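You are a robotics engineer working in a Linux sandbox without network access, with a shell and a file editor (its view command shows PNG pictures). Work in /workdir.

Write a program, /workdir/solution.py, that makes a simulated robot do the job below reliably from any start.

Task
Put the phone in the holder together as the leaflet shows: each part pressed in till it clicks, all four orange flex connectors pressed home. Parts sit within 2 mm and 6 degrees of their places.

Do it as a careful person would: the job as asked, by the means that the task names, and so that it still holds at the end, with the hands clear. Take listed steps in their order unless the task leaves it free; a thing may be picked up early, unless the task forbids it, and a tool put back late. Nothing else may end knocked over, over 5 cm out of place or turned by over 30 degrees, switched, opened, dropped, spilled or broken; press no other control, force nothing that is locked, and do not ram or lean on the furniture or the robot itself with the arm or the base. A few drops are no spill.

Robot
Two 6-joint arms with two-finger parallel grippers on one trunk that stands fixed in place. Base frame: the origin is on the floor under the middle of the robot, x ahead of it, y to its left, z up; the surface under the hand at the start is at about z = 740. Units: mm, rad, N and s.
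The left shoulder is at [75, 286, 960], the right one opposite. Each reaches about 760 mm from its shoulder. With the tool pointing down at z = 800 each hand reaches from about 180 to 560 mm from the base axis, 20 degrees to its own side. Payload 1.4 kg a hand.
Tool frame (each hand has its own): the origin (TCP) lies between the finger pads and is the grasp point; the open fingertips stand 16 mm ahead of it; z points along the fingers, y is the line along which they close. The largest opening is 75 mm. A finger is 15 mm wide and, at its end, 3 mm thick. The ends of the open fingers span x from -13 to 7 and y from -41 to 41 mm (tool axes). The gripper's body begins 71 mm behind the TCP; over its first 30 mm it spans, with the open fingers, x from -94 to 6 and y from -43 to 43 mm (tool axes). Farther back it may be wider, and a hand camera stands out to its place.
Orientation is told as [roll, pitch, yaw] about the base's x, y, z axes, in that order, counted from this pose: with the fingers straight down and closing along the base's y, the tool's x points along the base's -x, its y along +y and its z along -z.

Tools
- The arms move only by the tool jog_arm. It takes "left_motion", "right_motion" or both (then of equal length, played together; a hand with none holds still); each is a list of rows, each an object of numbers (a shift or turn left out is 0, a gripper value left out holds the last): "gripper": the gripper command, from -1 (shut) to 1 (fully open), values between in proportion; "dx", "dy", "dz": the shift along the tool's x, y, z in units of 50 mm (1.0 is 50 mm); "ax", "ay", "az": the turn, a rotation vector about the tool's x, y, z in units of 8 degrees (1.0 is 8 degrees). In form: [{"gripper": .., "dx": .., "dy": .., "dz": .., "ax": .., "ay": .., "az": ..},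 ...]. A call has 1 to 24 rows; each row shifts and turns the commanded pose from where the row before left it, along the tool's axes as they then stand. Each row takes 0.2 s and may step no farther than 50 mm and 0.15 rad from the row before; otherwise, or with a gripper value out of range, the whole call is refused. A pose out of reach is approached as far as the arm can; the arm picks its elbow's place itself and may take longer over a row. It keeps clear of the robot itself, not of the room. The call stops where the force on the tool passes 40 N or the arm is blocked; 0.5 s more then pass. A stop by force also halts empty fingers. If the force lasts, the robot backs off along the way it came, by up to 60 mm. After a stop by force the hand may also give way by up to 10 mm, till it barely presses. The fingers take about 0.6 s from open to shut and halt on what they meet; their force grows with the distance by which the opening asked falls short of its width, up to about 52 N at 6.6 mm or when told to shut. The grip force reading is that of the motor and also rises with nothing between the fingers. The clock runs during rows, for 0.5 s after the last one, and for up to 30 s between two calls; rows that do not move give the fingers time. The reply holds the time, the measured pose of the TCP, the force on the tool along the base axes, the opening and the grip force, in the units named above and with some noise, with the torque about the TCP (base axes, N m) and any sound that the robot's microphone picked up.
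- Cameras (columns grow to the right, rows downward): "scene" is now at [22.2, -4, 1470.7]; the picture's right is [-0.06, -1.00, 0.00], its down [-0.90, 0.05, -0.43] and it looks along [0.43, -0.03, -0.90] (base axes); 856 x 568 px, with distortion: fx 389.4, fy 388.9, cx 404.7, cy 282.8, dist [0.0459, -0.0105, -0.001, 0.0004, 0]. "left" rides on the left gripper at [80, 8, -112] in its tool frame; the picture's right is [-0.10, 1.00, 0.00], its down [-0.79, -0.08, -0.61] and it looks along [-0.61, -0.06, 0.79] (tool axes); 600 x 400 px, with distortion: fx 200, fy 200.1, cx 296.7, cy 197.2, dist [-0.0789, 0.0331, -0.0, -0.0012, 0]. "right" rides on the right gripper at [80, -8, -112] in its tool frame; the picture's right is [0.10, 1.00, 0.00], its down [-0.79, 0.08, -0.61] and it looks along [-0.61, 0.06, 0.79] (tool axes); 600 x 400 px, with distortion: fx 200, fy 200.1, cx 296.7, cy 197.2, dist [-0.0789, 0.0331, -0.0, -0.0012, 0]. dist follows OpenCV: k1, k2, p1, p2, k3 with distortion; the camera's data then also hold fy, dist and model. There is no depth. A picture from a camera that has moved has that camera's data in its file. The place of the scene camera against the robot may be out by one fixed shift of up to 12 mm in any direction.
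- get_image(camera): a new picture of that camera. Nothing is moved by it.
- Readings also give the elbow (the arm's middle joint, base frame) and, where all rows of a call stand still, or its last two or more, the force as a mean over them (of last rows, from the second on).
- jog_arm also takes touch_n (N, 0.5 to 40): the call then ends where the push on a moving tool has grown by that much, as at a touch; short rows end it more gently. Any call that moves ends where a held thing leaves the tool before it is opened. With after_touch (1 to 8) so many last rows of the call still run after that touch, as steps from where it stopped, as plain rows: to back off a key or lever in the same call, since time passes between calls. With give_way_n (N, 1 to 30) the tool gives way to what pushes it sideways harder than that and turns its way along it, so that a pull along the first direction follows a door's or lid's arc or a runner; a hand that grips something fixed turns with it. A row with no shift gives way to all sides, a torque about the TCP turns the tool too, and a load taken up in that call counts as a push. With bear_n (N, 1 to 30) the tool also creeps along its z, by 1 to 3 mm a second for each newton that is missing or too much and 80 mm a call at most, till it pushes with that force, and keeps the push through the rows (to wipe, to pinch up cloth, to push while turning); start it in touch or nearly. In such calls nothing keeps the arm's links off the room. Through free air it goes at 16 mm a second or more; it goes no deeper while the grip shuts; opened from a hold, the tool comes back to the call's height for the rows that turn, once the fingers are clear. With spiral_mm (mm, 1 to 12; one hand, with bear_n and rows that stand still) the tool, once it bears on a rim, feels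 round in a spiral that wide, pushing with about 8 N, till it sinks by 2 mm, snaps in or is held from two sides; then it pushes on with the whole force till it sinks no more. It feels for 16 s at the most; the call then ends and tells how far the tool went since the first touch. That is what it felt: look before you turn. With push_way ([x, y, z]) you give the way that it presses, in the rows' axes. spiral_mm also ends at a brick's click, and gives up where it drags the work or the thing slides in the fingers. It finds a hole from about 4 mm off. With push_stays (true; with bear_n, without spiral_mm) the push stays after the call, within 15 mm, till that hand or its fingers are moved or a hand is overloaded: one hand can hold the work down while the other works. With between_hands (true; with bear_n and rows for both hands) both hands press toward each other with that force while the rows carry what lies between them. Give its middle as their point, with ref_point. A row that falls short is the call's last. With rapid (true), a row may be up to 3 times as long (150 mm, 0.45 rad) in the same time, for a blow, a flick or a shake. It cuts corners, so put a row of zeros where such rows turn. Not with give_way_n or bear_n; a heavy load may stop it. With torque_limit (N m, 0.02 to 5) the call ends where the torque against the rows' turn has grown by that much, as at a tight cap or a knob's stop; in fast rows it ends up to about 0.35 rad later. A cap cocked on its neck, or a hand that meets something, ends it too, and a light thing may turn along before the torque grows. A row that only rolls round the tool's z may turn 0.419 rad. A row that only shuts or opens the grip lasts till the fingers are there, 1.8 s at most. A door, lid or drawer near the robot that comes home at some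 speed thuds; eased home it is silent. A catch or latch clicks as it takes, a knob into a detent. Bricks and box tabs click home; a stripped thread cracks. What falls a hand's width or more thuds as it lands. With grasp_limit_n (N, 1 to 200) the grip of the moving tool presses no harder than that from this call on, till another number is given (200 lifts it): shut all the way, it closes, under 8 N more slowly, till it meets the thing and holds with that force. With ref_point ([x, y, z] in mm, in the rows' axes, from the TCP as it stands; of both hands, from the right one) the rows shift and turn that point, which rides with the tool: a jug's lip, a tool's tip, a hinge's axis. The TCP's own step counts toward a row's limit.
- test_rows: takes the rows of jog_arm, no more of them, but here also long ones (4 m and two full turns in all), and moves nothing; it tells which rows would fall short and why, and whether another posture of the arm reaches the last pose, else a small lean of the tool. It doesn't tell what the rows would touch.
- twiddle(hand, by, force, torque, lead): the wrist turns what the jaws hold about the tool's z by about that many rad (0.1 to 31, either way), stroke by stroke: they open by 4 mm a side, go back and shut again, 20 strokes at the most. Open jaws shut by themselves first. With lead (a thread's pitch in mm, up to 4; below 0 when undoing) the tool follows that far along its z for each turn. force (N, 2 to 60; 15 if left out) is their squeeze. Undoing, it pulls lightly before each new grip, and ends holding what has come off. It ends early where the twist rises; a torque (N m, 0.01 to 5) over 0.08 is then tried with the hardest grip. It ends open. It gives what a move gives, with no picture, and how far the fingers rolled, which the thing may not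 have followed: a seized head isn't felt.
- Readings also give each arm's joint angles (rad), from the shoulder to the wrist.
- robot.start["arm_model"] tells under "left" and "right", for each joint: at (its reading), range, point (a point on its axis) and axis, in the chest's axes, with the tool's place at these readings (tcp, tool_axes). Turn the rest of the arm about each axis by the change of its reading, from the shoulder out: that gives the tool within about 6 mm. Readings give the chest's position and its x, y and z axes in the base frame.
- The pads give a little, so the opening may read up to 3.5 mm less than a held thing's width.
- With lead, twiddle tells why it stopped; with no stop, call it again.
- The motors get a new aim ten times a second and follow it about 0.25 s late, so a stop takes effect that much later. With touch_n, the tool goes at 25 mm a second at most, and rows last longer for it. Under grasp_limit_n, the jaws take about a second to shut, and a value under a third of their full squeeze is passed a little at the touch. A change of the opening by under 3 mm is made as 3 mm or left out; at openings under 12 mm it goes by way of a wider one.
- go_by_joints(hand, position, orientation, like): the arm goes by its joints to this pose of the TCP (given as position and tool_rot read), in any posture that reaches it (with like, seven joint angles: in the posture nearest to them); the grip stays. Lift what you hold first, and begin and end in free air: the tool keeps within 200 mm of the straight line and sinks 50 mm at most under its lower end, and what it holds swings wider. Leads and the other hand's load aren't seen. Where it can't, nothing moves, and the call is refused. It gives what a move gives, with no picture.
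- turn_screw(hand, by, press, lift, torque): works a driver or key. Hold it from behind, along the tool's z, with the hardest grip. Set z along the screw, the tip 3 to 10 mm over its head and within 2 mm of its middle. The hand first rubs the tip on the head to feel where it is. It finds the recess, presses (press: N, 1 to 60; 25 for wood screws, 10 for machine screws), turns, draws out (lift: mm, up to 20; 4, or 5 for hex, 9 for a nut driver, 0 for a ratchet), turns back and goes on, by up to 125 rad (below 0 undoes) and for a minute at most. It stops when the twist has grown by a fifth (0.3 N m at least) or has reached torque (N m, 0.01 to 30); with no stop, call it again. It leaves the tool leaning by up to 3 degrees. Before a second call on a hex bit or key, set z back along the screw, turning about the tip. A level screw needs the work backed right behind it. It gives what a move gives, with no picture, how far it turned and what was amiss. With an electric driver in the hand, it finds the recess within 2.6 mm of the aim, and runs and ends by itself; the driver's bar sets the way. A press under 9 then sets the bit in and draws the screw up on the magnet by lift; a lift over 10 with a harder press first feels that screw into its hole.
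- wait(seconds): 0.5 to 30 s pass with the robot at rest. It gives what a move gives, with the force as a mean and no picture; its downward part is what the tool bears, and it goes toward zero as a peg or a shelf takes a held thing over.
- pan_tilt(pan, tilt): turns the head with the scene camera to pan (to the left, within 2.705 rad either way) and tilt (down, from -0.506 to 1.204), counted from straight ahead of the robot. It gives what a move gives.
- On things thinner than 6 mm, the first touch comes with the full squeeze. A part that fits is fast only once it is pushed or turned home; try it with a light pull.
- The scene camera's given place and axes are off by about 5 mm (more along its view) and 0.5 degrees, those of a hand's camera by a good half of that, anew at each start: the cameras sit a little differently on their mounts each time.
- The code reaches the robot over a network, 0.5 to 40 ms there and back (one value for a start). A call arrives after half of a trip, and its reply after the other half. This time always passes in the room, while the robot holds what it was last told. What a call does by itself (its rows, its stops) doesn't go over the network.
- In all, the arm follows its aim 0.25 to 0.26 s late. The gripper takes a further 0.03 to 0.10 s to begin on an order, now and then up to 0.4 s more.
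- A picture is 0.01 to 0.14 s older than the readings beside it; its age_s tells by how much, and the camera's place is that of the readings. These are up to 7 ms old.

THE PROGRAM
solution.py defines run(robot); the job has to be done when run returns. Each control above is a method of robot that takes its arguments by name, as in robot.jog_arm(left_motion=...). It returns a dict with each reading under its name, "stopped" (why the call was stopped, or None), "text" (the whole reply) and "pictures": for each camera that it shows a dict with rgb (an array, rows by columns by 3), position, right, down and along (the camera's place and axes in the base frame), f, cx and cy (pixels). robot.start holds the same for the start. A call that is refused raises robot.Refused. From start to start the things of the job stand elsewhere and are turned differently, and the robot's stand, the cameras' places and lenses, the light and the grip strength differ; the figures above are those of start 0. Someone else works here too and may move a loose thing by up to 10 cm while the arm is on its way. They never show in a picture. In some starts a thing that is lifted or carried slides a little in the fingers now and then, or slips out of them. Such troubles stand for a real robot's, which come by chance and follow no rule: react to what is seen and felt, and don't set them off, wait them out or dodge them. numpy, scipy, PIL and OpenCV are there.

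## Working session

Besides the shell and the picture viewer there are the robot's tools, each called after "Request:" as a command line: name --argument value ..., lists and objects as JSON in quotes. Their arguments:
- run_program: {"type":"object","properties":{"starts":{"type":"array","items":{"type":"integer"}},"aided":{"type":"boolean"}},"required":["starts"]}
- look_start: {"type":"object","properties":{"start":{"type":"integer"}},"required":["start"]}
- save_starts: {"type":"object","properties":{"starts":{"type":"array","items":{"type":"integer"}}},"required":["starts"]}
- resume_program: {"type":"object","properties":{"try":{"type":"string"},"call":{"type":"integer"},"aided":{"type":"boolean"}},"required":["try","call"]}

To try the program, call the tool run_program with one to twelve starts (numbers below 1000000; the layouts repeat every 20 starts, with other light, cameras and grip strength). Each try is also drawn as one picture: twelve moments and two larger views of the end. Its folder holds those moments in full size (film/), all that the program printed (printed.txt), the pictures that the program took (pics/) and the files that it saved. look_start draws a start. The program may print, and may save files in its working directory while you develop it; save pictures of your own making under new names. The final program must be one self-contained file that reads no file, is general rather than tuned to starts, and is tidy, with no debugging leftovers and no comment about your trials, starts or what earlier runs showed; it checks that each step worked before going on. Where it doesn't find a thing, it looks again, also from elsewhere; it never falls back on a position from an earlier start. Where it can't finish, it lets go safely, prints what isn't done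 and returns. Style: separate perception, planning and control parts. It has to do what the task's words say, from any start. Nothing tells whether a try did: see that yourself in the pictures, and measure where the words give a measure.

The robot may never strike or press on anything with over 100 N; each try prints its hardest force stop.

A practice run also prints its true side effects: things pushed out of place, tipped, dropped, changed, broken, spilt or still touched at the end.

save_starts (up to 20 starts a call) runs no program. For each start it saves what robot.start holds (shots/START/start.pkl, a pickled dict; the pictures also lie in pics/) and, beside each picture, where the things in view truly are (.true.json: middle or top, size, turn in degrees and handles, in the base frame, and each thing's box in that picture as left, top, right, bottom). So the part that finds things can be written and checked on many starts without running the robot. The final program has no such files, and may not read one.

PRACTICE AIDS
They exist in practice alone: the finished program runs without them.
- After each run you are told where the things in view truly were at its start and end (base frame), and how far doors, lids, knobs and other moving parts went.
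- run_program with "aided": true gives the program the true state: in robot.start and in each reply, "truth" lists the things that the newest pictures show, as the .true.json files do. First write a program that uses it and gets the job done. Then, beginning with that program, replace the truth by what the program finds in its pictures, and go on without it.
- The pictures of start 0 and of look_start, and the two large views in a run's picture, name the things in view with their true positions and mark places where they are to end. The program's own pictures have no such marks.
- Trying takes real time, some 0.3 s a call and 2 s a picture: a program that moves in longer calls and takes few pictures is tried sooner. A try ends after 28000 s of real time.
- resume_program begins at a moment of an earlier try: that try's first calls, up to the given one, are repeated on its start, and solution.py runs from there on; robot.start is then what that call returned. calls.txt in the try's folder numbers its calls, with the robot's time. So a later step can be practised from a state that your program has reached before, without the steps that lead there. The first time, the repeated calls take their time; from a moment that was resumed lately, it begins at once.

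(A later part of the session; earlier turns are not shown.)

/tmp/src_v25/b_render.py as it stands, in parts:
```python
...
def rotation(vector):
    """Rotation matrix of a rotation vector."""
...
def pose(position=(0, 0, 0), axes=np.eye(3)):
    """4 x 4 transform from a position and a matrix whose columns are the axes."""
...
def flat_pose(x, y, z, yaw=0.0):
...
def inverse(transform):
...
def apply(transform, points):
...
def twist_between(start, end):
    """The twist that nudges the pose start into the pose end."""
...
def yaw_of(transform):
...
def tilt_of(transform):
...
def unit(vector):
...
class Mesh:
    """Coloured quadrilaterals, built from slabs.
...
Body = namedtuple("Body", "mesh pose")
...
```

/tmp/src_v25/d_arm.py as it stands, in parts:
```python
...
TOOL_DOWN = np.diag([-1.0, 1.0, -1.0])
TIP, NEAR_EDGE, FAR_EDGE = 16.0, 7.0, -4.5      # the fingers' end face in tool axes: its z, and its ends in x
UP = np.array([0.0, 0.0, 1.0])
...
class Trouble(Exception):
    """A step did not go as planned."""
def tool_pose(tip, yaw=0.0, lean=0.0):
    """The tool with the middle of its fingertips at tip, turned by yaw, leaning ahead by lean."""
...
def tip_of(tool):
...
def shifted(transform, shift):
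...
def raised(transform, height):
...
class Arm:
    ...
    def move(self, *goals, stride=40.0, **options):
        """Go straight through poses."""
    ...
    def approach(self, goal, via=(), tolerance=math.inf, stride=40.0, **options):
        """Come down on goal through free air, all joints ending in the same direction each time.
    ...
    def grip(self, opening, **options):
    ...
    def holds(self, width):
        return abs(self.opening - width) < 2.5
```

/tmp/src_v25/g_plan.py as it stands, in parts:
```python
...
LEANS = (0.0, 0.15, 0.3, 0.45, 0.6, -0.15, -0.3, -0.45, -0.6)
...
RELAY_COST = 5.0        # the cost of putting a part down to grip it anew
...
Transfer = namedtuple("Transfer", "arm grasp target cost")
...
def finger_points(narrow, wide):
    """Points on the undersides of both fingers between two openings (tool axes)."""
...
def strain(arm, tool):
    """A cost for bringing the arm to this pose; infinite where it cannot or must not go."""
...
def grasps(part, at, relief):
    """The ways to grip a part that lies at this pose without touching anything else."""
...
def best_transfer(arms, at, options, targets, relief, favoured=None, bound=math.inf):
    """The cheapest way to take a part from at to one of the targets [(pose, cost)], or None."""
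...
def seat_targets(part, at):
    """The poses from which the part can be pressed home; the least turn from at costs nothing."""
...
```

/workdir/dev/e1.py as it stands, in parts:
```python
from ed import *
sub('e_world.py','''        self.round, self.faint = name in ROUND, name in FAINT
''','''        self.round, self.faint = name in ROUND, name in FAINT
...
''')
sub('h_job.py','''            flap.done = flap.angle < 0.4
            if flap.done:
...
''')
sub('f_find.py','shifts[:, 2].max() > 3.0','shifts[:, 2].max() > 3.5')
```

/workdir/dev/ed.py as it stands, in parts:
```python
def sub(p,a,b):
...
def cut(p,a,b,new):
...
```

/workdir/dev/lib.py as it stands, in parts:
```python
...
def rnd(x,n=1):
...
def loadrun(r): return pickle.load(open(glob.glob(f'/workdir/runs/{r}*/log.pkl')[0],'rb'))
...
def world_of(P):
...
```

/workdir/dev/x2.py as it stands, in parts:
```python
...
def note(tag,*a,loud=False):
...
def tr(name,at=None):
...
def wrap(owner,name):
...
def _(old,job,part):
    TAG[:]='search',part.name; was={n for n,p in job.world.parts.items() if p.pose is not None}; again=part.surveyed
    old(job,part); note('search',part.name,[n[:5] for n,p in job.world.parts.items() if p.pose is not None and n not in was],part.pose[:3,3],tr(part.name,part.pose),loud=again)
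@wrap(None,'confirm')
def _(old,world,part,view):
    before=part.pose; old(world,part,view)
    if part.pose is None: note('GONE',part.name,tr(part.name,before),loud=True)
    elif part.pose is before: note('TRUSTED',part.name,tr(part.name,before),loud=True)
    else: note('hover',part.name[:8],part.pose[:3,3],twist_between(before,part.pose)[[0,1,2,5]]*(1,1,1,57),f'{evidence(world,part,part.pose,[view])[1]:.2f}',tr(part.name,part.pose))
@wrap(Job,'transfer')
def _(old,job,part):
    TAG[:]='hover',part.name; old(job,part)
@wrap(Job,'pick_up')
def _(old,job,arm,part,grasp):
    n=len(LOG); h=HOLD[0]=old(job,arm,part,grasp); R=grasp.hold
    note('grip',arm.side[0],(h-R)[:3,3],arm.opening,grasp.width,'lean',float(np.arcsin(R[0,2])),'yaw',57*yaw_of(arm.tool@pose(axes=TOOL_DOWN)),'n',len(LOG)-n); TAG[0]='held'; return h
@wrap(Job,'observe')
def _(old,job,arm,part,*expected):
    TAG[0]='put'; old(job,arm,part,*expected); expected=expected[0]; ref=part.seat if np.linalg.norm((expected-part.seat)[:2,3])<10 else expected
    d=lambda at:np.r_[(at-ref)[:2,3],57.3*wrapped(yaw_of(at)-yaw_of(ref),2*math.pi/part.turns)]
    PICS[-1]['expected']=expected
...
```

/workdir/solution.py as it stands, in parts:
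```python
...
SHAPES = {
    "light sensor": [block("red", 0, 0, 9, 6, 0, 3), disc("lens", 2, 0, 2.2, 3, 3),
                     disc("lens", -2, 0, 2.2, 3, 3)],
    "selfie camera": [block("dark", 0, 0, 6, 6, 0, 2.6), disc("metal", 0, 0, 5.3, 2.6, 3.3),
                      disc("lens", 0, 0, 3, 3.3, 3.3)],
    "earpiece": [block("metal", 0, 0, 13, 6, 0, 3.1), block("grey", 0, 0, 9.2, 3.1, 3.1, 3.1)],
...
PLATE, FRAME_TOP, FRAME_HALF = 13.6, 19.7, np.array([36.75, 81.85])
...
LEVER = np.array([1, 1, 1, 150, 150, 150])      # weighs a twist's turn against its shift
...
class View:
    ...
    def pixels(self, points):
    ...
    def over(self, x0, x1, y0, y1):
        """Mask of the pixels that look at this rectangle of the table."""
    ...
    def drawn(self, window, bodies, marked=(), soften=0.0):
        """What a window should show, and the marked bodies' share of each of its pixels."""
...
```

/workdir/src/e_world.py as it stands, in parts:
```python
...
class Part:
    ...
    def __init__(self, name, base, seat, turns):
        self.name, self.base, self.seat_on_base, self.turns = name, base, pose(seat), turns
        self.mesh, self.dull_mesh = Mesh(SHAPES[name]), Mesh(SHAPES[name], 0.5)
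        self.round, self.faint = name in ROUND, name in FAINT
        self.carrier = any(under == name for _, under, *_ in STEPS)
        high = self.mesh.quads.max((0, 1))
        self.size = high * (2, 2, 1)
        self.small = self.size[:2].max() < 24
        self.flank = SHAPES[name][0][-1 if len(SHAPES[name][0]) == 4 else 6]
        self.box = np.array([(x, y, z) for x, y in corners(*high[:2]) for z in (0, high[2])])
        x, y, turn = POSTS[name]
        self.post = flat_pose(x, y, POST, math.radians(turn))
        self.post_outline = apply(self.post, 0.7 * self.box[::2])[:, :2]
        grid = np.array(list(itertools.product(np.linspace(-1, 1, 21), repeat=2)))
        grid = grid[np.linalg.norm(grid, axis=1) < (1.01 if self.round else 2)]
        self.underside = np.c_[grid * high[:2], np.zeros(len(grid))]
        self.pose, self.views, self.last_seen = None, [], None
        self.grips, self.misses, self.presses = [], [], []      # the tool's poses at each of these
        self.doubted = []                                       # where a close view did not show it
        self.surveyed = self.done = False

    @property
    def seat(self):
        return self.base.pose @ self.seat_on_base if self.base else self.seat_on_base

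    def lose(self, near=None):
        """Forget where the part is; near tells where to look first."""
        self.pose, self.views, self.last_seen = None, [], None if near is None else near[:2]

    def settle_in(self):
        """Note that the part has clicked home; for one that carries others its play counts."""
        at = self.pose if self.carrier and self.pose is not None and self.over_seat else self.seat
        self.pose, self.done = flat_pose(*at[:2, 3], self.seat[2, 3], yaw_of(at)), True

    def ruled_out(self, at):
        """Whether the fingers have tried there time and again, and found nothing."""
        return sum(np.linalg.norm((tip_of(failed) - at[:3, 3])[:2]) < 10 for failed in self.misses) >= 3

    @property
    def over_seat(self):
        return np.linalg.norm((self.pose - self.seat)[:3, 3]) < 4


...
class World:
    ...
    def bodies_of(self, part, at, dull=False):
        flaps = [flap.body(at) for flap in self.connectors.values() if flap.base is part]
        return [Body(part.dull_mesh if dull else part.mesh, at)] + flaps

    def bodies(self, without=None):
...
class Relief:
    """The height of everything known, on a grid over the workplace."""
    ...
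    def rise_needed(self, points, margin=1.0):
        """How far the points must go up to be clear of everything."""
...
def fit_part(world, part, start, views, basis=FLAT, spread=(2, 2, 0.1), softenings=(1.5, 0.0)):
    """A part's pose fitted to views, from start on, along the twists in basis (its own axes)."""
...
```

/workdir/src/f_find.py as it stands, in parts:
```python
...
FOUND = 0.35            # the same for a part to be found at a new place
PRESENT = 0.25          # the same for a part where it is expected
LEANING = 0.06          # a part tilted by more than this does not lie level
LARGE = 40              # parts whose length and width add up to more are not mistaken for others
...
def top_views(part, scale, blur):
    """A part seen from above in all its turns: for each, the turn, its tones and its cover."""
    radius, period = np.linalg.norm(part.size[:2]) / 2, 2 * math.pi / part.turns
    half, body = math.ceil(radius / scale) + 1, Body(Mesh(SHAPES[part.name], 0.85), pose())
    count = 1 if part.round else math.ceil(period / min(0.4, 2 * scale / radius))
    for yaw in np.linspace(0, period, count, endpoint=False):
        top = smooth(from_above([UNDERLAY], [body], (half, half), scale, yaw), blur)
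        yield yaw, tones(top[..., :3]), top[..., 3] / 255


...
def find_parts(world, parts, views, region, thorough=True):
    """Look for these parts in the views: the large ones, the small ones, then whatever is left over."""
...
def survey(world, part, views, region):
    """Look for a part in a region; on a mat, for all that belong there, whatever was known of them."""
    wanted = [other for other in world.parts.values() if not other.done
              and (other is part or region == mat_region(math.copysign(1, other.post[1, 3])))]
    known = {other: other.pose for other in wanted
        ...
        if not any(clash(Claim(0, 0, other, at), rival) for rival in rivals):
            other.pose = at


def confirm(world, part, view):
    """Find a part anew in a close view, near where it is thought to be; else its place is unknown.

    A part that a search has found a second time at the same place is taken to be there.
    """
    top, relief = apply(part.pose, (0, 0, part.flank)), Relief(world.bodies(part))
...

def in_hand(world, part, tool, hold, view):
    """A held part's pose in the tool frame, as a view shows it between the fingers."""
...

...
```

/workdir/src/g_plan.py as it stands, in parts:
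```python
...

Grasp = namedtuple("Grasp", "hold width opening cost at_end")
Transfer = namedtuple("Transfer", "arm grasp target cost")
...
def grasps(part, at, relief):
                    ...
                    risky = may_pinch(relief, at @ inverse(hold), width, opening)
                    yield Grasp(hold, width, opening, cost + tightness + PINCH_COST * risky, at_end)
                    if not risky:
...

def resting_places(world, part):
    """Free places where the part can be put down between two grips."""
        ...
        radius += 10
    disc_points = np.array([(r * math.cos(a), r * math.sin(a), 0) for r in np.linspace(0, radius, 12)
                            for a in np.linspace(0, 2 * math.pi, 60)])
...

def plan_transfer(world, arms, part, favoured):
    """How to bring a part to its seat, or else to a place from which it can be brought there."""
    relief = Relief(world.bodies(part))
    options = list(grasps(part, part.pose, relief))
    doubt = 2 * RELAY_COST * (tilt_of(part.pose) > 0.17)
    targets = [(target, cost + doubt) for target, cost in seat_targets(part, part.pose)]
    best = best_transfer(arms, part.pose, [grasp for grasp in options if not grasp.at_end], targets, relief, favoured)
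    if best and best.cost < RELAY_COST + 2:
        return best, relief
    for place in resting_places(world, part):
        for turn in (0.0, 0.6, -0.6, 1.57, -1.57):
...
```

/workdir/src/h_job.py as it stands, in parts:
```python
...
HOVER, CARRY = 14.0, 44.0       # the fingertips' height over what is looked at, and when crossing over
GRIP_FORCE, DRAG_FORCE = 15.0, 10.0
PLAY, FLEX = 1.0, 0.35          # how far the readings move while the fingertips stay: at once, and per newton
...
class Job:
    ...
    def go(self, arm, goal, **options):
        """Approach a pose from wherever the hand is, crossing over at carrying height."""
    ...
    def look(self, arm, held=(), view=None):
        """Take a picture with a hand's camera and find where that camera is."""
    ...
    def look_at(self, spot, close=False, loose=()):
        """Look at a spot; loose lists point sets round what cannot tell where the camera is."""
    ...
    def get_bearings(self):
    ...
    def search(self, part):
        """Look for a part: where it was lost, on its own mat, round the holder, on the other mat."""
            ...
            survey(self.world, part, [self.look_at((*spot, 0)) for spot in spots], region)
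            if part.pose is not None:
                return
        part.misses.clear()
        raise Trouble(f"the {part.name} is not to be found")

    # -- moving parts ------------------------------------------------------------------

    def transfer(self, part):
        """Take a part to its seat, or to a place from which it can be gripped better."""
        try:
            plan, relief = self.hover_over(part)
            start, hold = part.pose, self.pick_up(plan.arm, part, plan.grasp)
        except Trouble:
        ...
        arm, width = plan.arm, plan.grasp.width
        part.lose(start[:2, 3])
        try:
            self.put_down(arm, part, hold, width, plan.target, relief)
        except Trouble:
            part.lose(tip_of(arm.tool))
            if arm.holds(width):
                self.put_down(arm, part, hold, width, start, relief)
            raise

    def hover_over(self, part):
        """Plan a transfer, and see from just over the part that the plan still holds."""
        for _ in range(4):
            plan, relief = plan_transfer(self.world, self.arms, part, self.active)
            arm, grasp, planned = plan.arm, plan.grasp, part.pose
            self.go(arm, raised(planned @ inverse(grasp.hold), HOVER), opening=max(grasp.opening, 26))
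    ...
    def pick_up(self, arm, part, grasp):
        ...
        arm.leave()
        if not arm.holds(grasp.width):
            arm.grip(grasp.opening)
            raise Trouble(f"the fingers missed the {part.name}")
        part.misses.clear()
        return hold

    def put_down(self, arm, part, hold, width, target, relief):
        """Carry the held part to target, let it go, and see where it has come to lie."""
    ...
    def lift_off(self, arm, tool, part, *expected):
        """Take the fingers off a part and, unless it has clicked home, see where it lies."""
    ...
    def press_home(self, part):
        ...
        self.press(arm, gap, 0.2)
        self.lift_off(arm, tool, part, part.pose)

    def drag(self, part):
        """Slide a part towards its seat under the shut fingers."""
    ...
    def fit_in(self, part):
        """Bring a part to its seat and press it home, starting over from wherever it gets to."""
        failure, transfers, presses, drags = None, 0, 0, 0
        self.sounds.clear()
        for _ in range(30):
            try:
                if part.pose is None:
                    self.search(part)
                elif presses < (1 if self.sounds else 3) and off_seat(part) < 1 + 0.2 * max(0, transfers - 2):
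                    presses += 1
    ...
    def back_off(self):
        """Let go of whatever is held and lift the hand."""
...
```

```bash
cd /workdir/dev; cat > e2.py <<'E'
from ed import *
# ---- world
sub('e_world.py','''        self.flank = SHAPES[name][0][-1 if len(SHAPES[name][0]) == 4 else 6]
''','''        self.thickness = SHAPES[name][0][-1 if len(SHAPES[name][0]) == 4 else 6]
        self.turned = pose((0, 0, high[2]), rotation((0, math.pi, 0)))
        self.upside_down = self.side_in_doubt = False
''')
sub('e_world.py','''        self.grips, self.misses, self.presses = [], [], []      # the tool's poses at each of these
''','''        self.grips, self.misses, self.presses = [], [], []      # the tool's poses at each of these
        self.swings = 0
''')
sub('e_world.py','''    def lose(self, near=None):''','''    @property
    def stance(self):
        """The pose of its shape in the frame in which it lies."""
        return self.turned if self.upside_down else pose()

    @property
    def flank(self):
        """How far up its sides reach as it lies."""
        return self.size[2] if self.upside_down else self.thickness

    @property
    def may_have_tumbled(self):
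        return bool(self.grips) and self.size[:2].max() < 30

    def lose(self, near=None):''')
sub('e_world.py','part.dull_mesh if dull else part.mesh, at)]','part.dull_mesh if dull else part.mesh, at @ part.stance)]')
# ---- find
sub('f_find.py','Body(Mesh(SHAPES[part.name], 0.85), pose())','Body(Mesh(SHAPES[part.name], 0.85), part.stance)')
sub('f_find.py','''            other.pose = at


def confirm''','''            other.pose = at
    for _ in range(2):
        if part.pose is None and part.may_have_tumbled:
            part.upside_down = not part.upside_down
            find_parts(world, [part], views, region)


def confirm''')
sub('f_find.py','''def in_hand(''','''def marks_shown(world, part, views):
    """How strongly the views show the marks of a part's top: near 1 in full, near 0 on its underside.

    What runs along whole rows or columns of its face is left out; blurred edges would mislead.
    """
    xs, ys = (np.linspace(0.7 - size / 2, size / 2 - 0.7, round(2.5 * size)) for size in part.size[:2])
    face, shown, full = apply(part.pose, np.dstack(np.meshgrid(xs, ys, [part.flank]))), 0.0, 1e-6
    for view in views:
        window = view.window(apply(part.pose, part.box), 5)
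        if window:
            top, underside = (view.drawn(window, world.bodies(part), [Body(part.mesh, part.pose @ stance)])[0]
                              for stance in (pose(), part.turned))
            seen, marks = (cv2.remap(layer.mean(2), np.float32(view.pixels(face) - window[:2]), None, cv2.INTER_LINEAR)
                           for layer in (view.seen(window), top - underside))
            marks = marks - marks.mean(0) - marks.mean(1)[:, None] + marks.mean()
            shown, full = shown + (seen * marks).sum(), full + (marks ** 2).sum()
    return shown / full


def in_hand(''')
# ---- plan
sub('g_plan.py','''Grasp = namedtuple("Grasp", "hold width opening cost at_end")''','''SWING_PRESS = 2.5       # how far the hand aims too low while it swings a part over its end

Grasp = namedtuple("Grasp", "hold width opening cost at_end lean")''')
sub('g_plan.py','PINCH_COST * risky, at_end)','PINCH_COST * risky, at_end, lean)')
sub('g_plan.py','''def plan_transfer(world, arms, part, favoured):
    """How to bring a part to its seat, or else to a place from which it can be brought there."""
    relief = Relief(world.bodies(part))
    options = list(grasps(part, part.pose, relief))
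    doubt = 2 * RELAY_COST * (tilt_of(part.pose) > 0.17)
    targets = [(target, cost + doubt) for target, cost in seat_targets(part, part.pose)]
    best = best_transfer(arms, part.pose, [grasp for grasp in options if not grasp.at_end], targets, relief, favoured)
    if best and best.cost < RELAY_COST + 2:
        return best, relief
''','''def swing_poses(part, at, hold, lean):
    """The tool's poses that turn a part over where it lay, and how far the part sticks out.

    The hand leans the other way, so that the part's free end hangs down, stands that end on
    the ground, and goes over it in an arc while the part pivots between the fingers.
    """
    swung = at @ inverse(hold) @ pose(axes=rotation((0, 2 * lean, 0)))
    ahead = np.sign(lean) * unit(np.cross(swung[:3, 1], UP))
    pivot = apply(swung, (NEAR_EDGE - 1.2 if lean > 0 else FAR_EDGE + 1.2, 0, TIP - 0.8))
    foot = min(apply(swung @ hold, part.box), key=lambda corner: corner[2]) - pivot
    length, poses = math.hypot(foot @ ahead, foot[2]), []
    for angle in np.linspace(math.atan2(-foot[2], foot @ ahead), 2.6, 10):
        way = length * (math.sin(angle) * UP - (0.5 + math.cos(angle)) * ahead) - SWING_PRESS * UP
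        tool = shifted(swung, at[:3, 3] + way - pivot)
        poses.append(raised(tool, max(0.0, at[2, 3] + 0.5 - apply(tool, finger_points(0, 0))[:, 2].min())))
    return poses, length


def best_swing(arms, part, options, relief, favoured):
    """The cheapest way to turn a part over where it lies; None where there is no room for that."""
    best = None
    if has_room(relief, part.pose[:3, 3], np.linalg.norm(part.size[:2]) / 2 + 8, 1.0):
        for grasp, arm in itertools.product([grasp for grasp in options if abs(grasp.lean) == max(LEANS)], arms):
            poses, length = swing_poses(part, part.pose, grasp.hold, grasp.lean)
            cost = grasp.cost - length + 0.6 * (arm is not favoured) + 0.5 * abs(yaw_of(poses[0] @ pose(axes=TOOL_DOWN)))
            if best is None or cost < best.cost:
                cost += sum(strain(arm, tool) for tool in (part.pose @ inverse(grasp.hold), poses[0], poses[-1]))
                if cost < (best.cost if best else math.inf):
                    best = Transfer(arm, grasp, None, cost)
    return best


def plan_lay_down(world, arm, part):
    """The pose, leaning sideways, in which to let go of a part that is held by its faces."""
    height = np.linalg.norm(part.size[:2]) / 2 + 2
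    tools = [tool_pose(place[:3, 3] + height * UP, yaw) @ pose(axes=rotation((roll, 0, 0)))
             for place in resting_places(world, part) for yaw in (0.0, 0.8, -0.8) for roll in (0.6, -0.6)]
    return min(tools, key=lambda tool: strain(arm, tool) + np.linalg.norm(twist_between(arm.tool, tool) * LEVER) / 300)


def plan_transfer(world, arms, part, favoured):
    """How to bring a part to its seat, or else to a place from which it can be brought there.

    For a part that lies upside down, a plan with no target turns it over.
    """
    relief = Relief(world.bodies(part))
    options = list(grasps(part, part.pose, relief))
    doubt = 2 * RELAY_COST * (tilt_of(part.pose) > 0.17)
    targets = [(target, cost + doubt) for target, cost in seat_targets(part, part.pose)]
    if part.upside_down:
        best = best_swing(arms, part, options, relief, favoured)
    else:
        firm = [grasp for grasp in options if not grasp.at_end]
        best = best_transfer(arms, part.pose, firm, targets, relief, favoured)
    if best and (part.upside_down or best.cost < RELAY_COST + 2):
        return best, relief
''')
sub('g_plan.py','''def resting_places(world, part):''','''def has_room(relief, spot, radius, allowance=0.1):
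    """Whether nothing round a spot stands higher than it by more than allowance."""
    points = np.array([(r * math.cos(a), r * math.sin(a), 0) for r in np.linspace(0, radius, 12)
                       for a in np.linspace(0, 2 * math.pi, 60)])
    return relief.rise_needed(points + spot, 3) < allowance


def resting_places(world, part):''')
cut('g_plan.py','''    disc_points = np.array(''','''

def swing_poses''','''    return [flat_pose(*spot) for spot in spots if has_room(relief, spot[:3], radius)]
''')
# ---- job
sub('h_job.py','GRIP_FORCE, DRAG_FORCE = 15.0, 10.0','GRIP_FORCE, PIVOT_FORCE, DRAG_FORCE = 15.0, 6.0, 10.0')
sub('h_job.py','''            if part.pose is not None:
                return
        part.misses.clear()
        raise Trouble(f"the {part.name} is not to be found")
''','''            if part.pose is not None:
                part.side_in_doubt = part.may_have_tumbled
                return
        part.misses.clear()

    def check_side(self, part):
        """Look closely at a part that may have tumbled, to see which side is up."""
        part.side_in_doubt = False
        views = [self.look_at(part.pose[:3, 3] + (0, y, 0), close=True) for y in (-12, 12)]
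        part.pose = fit_part(self.world, part, part.pose, views)
        part.upside_down = marks_shown(self.world, part, views) < MARKED - 0.05 * part.swings
''')
sub('f_find.py','''LEANING = 0.06 ''','''MARKED = 0.28           # how strongly the marks on a part's top show at the least
LEANING = 0.06 ''')
sub('h_job.py','''        part.lose(start[:2, 3])
        try:
            self.put_down(arm, part, hold, width, plan.target, relief)
        except Trouble:
            part.lose(tip_of(arm.tool))
            if arm.holds(width):
                self.put_down(arm, part, hold, width, start, relief)
            raise
''','''        part.lose(start[:2, 3])
        try:
            if plan.target is None:
                self.swing_over(arm, part, swing_poses(part, start, hold, plan.grasp.lean)[0], hold)
            else:
                self.put_down(arm, part, hold, width, plan.target, relief)
        except Trouble:
            part.lose(tip_of(arm.tool))
            if arm.holds(width):
                self.put_down(arm, part, hold, width, start, relief)
            elif arm.holds_flat(part.thickness):
                self.lay_down(arm, part)
            raise
''')
sub('h_job.py','''        if not arm.holds(grasp.width):
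            arm.grip(grasp.opening)
            raise Trouble(f"the fingers missed the {part.name}")
        part.misses.clear()
        return hold
''','''        if arm.holds(grasp.width):
            part.misses.clear()
            return hold
        if arm.holds_flat(part.thickness) and not at_frame_wall(tip_of(arm.tool)):
            self.lay_down(arm, part)
        else:
            arm.grip(grasp.opening)
        raise Trouble(f"the fingers missed the {part.name}")

    def lay_down(self, arm, part):
        """Let a part that has rolled on edge between the fingers tip over in a free place."""
        tool = plan_lay_down(self.world, arm, part)
        part.lose(tip_of(tool))
        part.misses.clear()
        self.go(arm, tool, stride=20)
        arm.grip(30)

    def swing_over(self, arm, part, poses, hold):
        """Turn the held part over along these poses of the tool."""
        part.swings += 1
        self.go(arm, raised(poses[0], SWING_PRESS + 8), stride=20)
        self.look(arm, held=[apply(hold, part.box * 1.05)])
        arm.approach(raised(poses[0], SWING_PRESS + 1), tolerance=1.0)
        arm.grip(0, grasp_limit_n=PIVOT_FORCE)
        arm.move(*poses)
        arm.grip(arm.opening + 12)
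        part.upside_down = False
        self.back_off()
''')
sub('h_job.py','''        self.lift_off(arm, tool, part, part.pose)
''','''        self.lift_off(arm, tool, part, part.pose)
        part.side_in_doubt = part.may_have_tumbled and len(part.presses) % 3 == 0 and not self.sounds
''')
sub('h_job.py','''        failure, transfers, presses, drags = None, 0, 0, 0
        self.sounds.clear()
        for _ in range(30):
            try:
                if part.pose is None:
                    self.search(part)
''','''        failure, transfers, presses, drags, vain = None, 0, 0, 0, 0
        self.sounds.clear()
        for _ in range(40):
            if vain > 2:
                raise Trouble(f"the {part.name} is not to be found")
            try:
                if part.pose is None:
                    self.search(part)
                    vain += part.pose is None
                elif part.side_in_doubt:
                    self.check_side(part)
                elif part.upside_down:
                    self.transfer(part)
''')
sub('d_arm.py','''        return abs(self.opening - width) < 2.5
''','''        return abs(self.opening - width) < 2.5

    def holds_flat(self, thickness):
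        return max(0.3, thickness - 1.6) < self.opening < thickness + 0.8
''')
sub('g_plan.py','''def resting_places(world, part):''','''def at_frame_wall(point):
    return point[2] < FRAME_TOP + 2 and abs((np.abs(point[:2]) - FRAME_HALF).max()) < 6


def resting_places(world, part):''')
E
python e2.py; cd ..; ./mk.sh; awk 'length>120' solution.py; sed -n 1,75p src/b_render.py | grep -n "^def \|^    return" | head -50
```

```text
            cost = grasp.cost - length + 0.6 * (arm is not favoured) + 0.5 * abs(yaw_of(poses[0] @ pose(axes=TOOL_DOWN)))
5:def rotation(vector):
7:    return cv2.Rodrigues(np.asarray(vector, float))[0]
10:def rotation_vector(matrix):
11:    return Rotation.from_matrix(matrix).as_rotvec()
14:def pose(position=(0, 0, 0), axes=np.eye(3)):
18:    return result
21:def flat_pose(x, y, z, yaw=0.0):
22:    return pose((x, y, z), rotation((0, 0, yaw)))
25:def inverse(transform):
26:    return pose(-transform[:3, :3].T @ transform[:3, 3], transform[:3, :3].T)
29:def apply(transform, points):
30:    return np.asarray(points, float) @ transform[:3, :3].T + transform[:3, 3]
33:def nudged(transform, twist):
35:    return pose(transform[:3, 3] + twist[:3], rotation(twist[3:]) @ transform[:3, :3])
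38:def twist_between(start, end):
40:    return np.r_[end[:3, 3] - start[:3, 3], rotation_vector(end[:3, :3] @ start[:3, :3].T)]
43:def yaw_of(transform):
44:    return math.atan2(transform[1, 0] - transform[0, 1], transform[0, 0] + transform[1, 1])
47:def tilt_of(transform):
48:    return math.acos(min(1.0, transform[2, 2]))
51:def wrapped(angle, period=2 * math.pi):
52:    return (angle + period / 2) % period - period / 2
55:def unit(vector):
56:    return np.asarray(vector, float) / (np.linalg.norm(vector) + 1e-12)
59:def outline(x0, x1, y0, y1, radius=0.0):
66:    return np.concatenate([
```

```bash
cd /workdir/dev; cat > e3.py <<'E'
from ed import *
sub('f_find.py','''    for _ in range(2):
        if part.pose is None and part.may_have_tumbled:
            part.upside_down = not part.upside_down
            find_parts(world, [part], views, region)
''','''    if part.pose is None and part.may_have_tumbled:
        part.upside_down = not part.upside_down
        find_parts(world, [part], views, region)
        part.upside_down ^= part.pose is None
''')
sub('g_plan.py','''            cost = grasp.cost - length + 0.6 * (arm is not favoured) + 0.5 * abs(yaw_of(poses[0] @ pose(axes=TOOL_DOWN)))
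''','''            turned = abs(yaw_of(poses[0] @ pose(axes=TOOL_DOWN)))
            cost = grasp.cost - length + 0.6 * (arm is not favoured) + 0.5 * turned
''')
sub('/workdir/dev/x2.py','''old(job,part); note('search',part.name,[n[:5] for n,p in job.world.parts.items() if p.pose is not None and n not in was],part.pose[:3,3],tr(part.name,part.pose),loud=again)''','''old(job,part)
    if part.pose is None: note('NOT FOUND',part.name,loud=True)
    else: note('search',part.name,[n[:5] for n,p in job.world.parts.items() if p.pose is not None and n not in was],part.pose[:3,3],part.upside_down,tr(part.name,part.pose),loud=again)
@wrap(None,'marks_shown')
def _(old,world,part,views):
    m=old(world,part,views); note('MARKS',part.name,f'{m:.2f}',[f'{old(world,part,[v]):.2f}' for v in views],tr(part.name,part.pose),loud=True); return m
@wrap(Job,'lay_down')
def _(old,job,arm,part):
    note('LAY DOWN',part.name,arm.opening,loud=True); old(job,arm,part)
@wrap(Job,'swing_over')
def _(old,job,arm,part,poses,hold):
    note('SWING',part.name,arm.side,tip_of(poses[0]),tip_of(poses[-1]),57*yaw_of(poses[0]@pose(axes=TOOL_DOWN)),poses[0][:3,2],loud=True); n=len(LOG)
    try: old(job,arm,part,poses,hold)
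    finally:
        for c,k,o in LOG[n:]:
            if c!='get_image':
                t=[t for t in o.get('truth') or [] if t['name']==part.name]
                note('  sw',len(k[arm.side+'_motion']),np.array(o[arm.side+'_position']),np.array(o[arm.side+'_force']),o[arm.side+'_gripper_width'],t and (t[0]['centre'],t[0]['tilt']))''')
E
python e3.py; cat > x5.py <<'E'
def assemble(job):
    job.get_bearings()
    names=["tin shield","copper shield","main camera","brass shield","loudspeaker","port board"]
    k=int(job.robot.start['left_position'][0]*10)%2
    for name in names[k::2]:
        part=job.world.parts[name]
        try:
            if part.pose is None: job.search(part)
            part.grips.append(pose()); job.check_side(part); part.upside_down=True; part.swings=0; real=False
            for i in range(12):
                try:
                    if part.pose is None:
                        job.search(part)
                        if part.pose is None: break
                    elif part.side_in_doubt: job.check_side(part)
                    elif part.upside_down:
                        if not part.swings: part.turned,keep=pose(),part.turned
                        try: job.transfer(part)
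                        finally: part.turned=keep
                    else: break
                except Trouble: job.back_off()
                if part.swings>3: break
        except Trouble: job.back_off()
Job.assemble=assemble
E
cd ..; ./mk.sh dev/x2.py dev/x5.py; cd dev; cat > t5.py <<'E'
from lib import *
LOG,PICS=loadrun('041_start417'); P=PICS[30]; W=world_of(P)
p=W.parts['tin shield']; p.pose=flat_pose(-90,0,0,0.2); p.upside_down=True
rel=Relief(W.bodies(p)); opts=[g for g in grasps(p,p.pose,rel) if abs(g.lean)==0.6]
res=sorted([(swing_poses(p,p.pose,g.hold,g.lean)[1],i) for i,g in enumerate(opts)])[::-1]
print(len(opts),rnd([r[0] for r in res[:10]]))
for l,i in res[:4]:
    g=opts[i]; poses,l=swing_poses(p,p.pose,g.hold,g.lean); print(g.lean,rnd(l),rnd(tip_of(p.pose@inverse(g.hold))),rnd(poses[0][:3,2],2)); print(' ',[rnd(tip_of(t)) for t in poses[::2]]); print('  low',rnd(sorted(apply(poses[0]@g.hold,p.box).tolist(),key=lambda c:c[2])[:2]))
print(has_room(rel,p.pose[:3,3],17,1.0))
E
python t5.py
```

```text
35 [13.7, 13.7, 13.7, 13.7, 11.3, 11.3, 11.3, 11.3, 8.9, 8.9]
-0.6 13.7 [-89.5, -2.4, 2.5] [0.11, -0.55, -0.83]
  [[-88.4, -8.1, 8.2], [-89.1, -4.3, 8.7], [-89.9, -0.4, 8], [-90.6, 3, 6.3], [-91.2, 5.9, 4.2]]
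  low [[-83.7, -5.7, -2.5], [-93.5, -7.7, -2.5]]
-0.6 13.7 [-90.5, 2.4, 2.5] [-0.11, 0.55, -0.83]
  [[-91.6, 8.1, 8.2], [-90.9, 4.3, 8.7], [-90.1, 0.4, 8], [-89.4, -3, 6.3], [-88.8, -5.9, 4.2]]
  low [[-96.3, 5.7, -2.5], [-86.5, 7.7, -2.5]]
0.6 13.7 [-90.1, 0.4, 3.7] [-0.11, 0.55, -0.83]
  [[-91.3, 6.3, 6.7], [-90.5, 2.4, 7.2], [-89.7, -1.4, 6.7], [-89, -5, 4.9], [-88.4, -7.9, 3]]
  low [[-96.3, 5.7, -2.5], [-86.5, 7.7, -2.5]]
0.6 13.7 [-89.9, -0.4, 3.7] [0.11, -0.55, -0.83]
  [[-88.7, -6.3, 6.7], [-89.5, -2.4, 7.2], [-90.3, 1.4, 6.7], [-91, 5, 4.9], [-91.6, 7.9, 3]]
  low [[-83.7, -5.7, -2.5], [-93.5, -7.7, -2.5]]
True
```

```bash
cd /workdir && ls && wc -l src/*.py && cat dev/x5.py && cat mk.sh
```

```text
__pycache__
dev
mk.sh
pics
runs
shots
solution.py
src
src_old1
start0
    12 src/a_head.py
   130 src/a_model.py
    41 src/a_place.py
   270 src/b_render.py
   132 src/c_align.py
   332 src/d_arm.py
   215 src/e_world.py
   372 src/f_find.py
   321 src/g_plan.py
   412 src/h_job.py
  2237 total
def assemble(job):
    job.get_bearings()
    names=["tin shield","copper shield","main camera","brass shield","loudspeaker","port board"]
    k=int(job.robot.start['left_position'][0]*10)%2
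    for name in names[k::2]:
        part=job.world.parts[name]
        try:
            if part.pose is None: job.search(part)
            part.grips.append(pose()); job.check_side(part); part.upside_down=True; part.swings=0; real=False
            for i in range(12):
                try:
                    if part.pose is None:
                        job.search(part)
                        if part.pose is None: break
                    elif part.side_in_doubt: job.check_side(part)
                    elif part.upside_down:
                        if not part.swings: part.turned,keep=pose(),part.turned
                        try: job.transfer(part)
                        finally: part.turned=keep
                    else: break
                except Trouble: job.back_off()
                if part.swings>3: break
        except Trouble: job.back_off()
Job.assemble=assemble
#!/bin/bash
cd /workdir; for f in src/a_head.py src/a_model.py src/a_place.py src/[b-z]_*.py "$@"; do cat $f; echo; echo; done > solution.py; python -m py_compile solution.py
```

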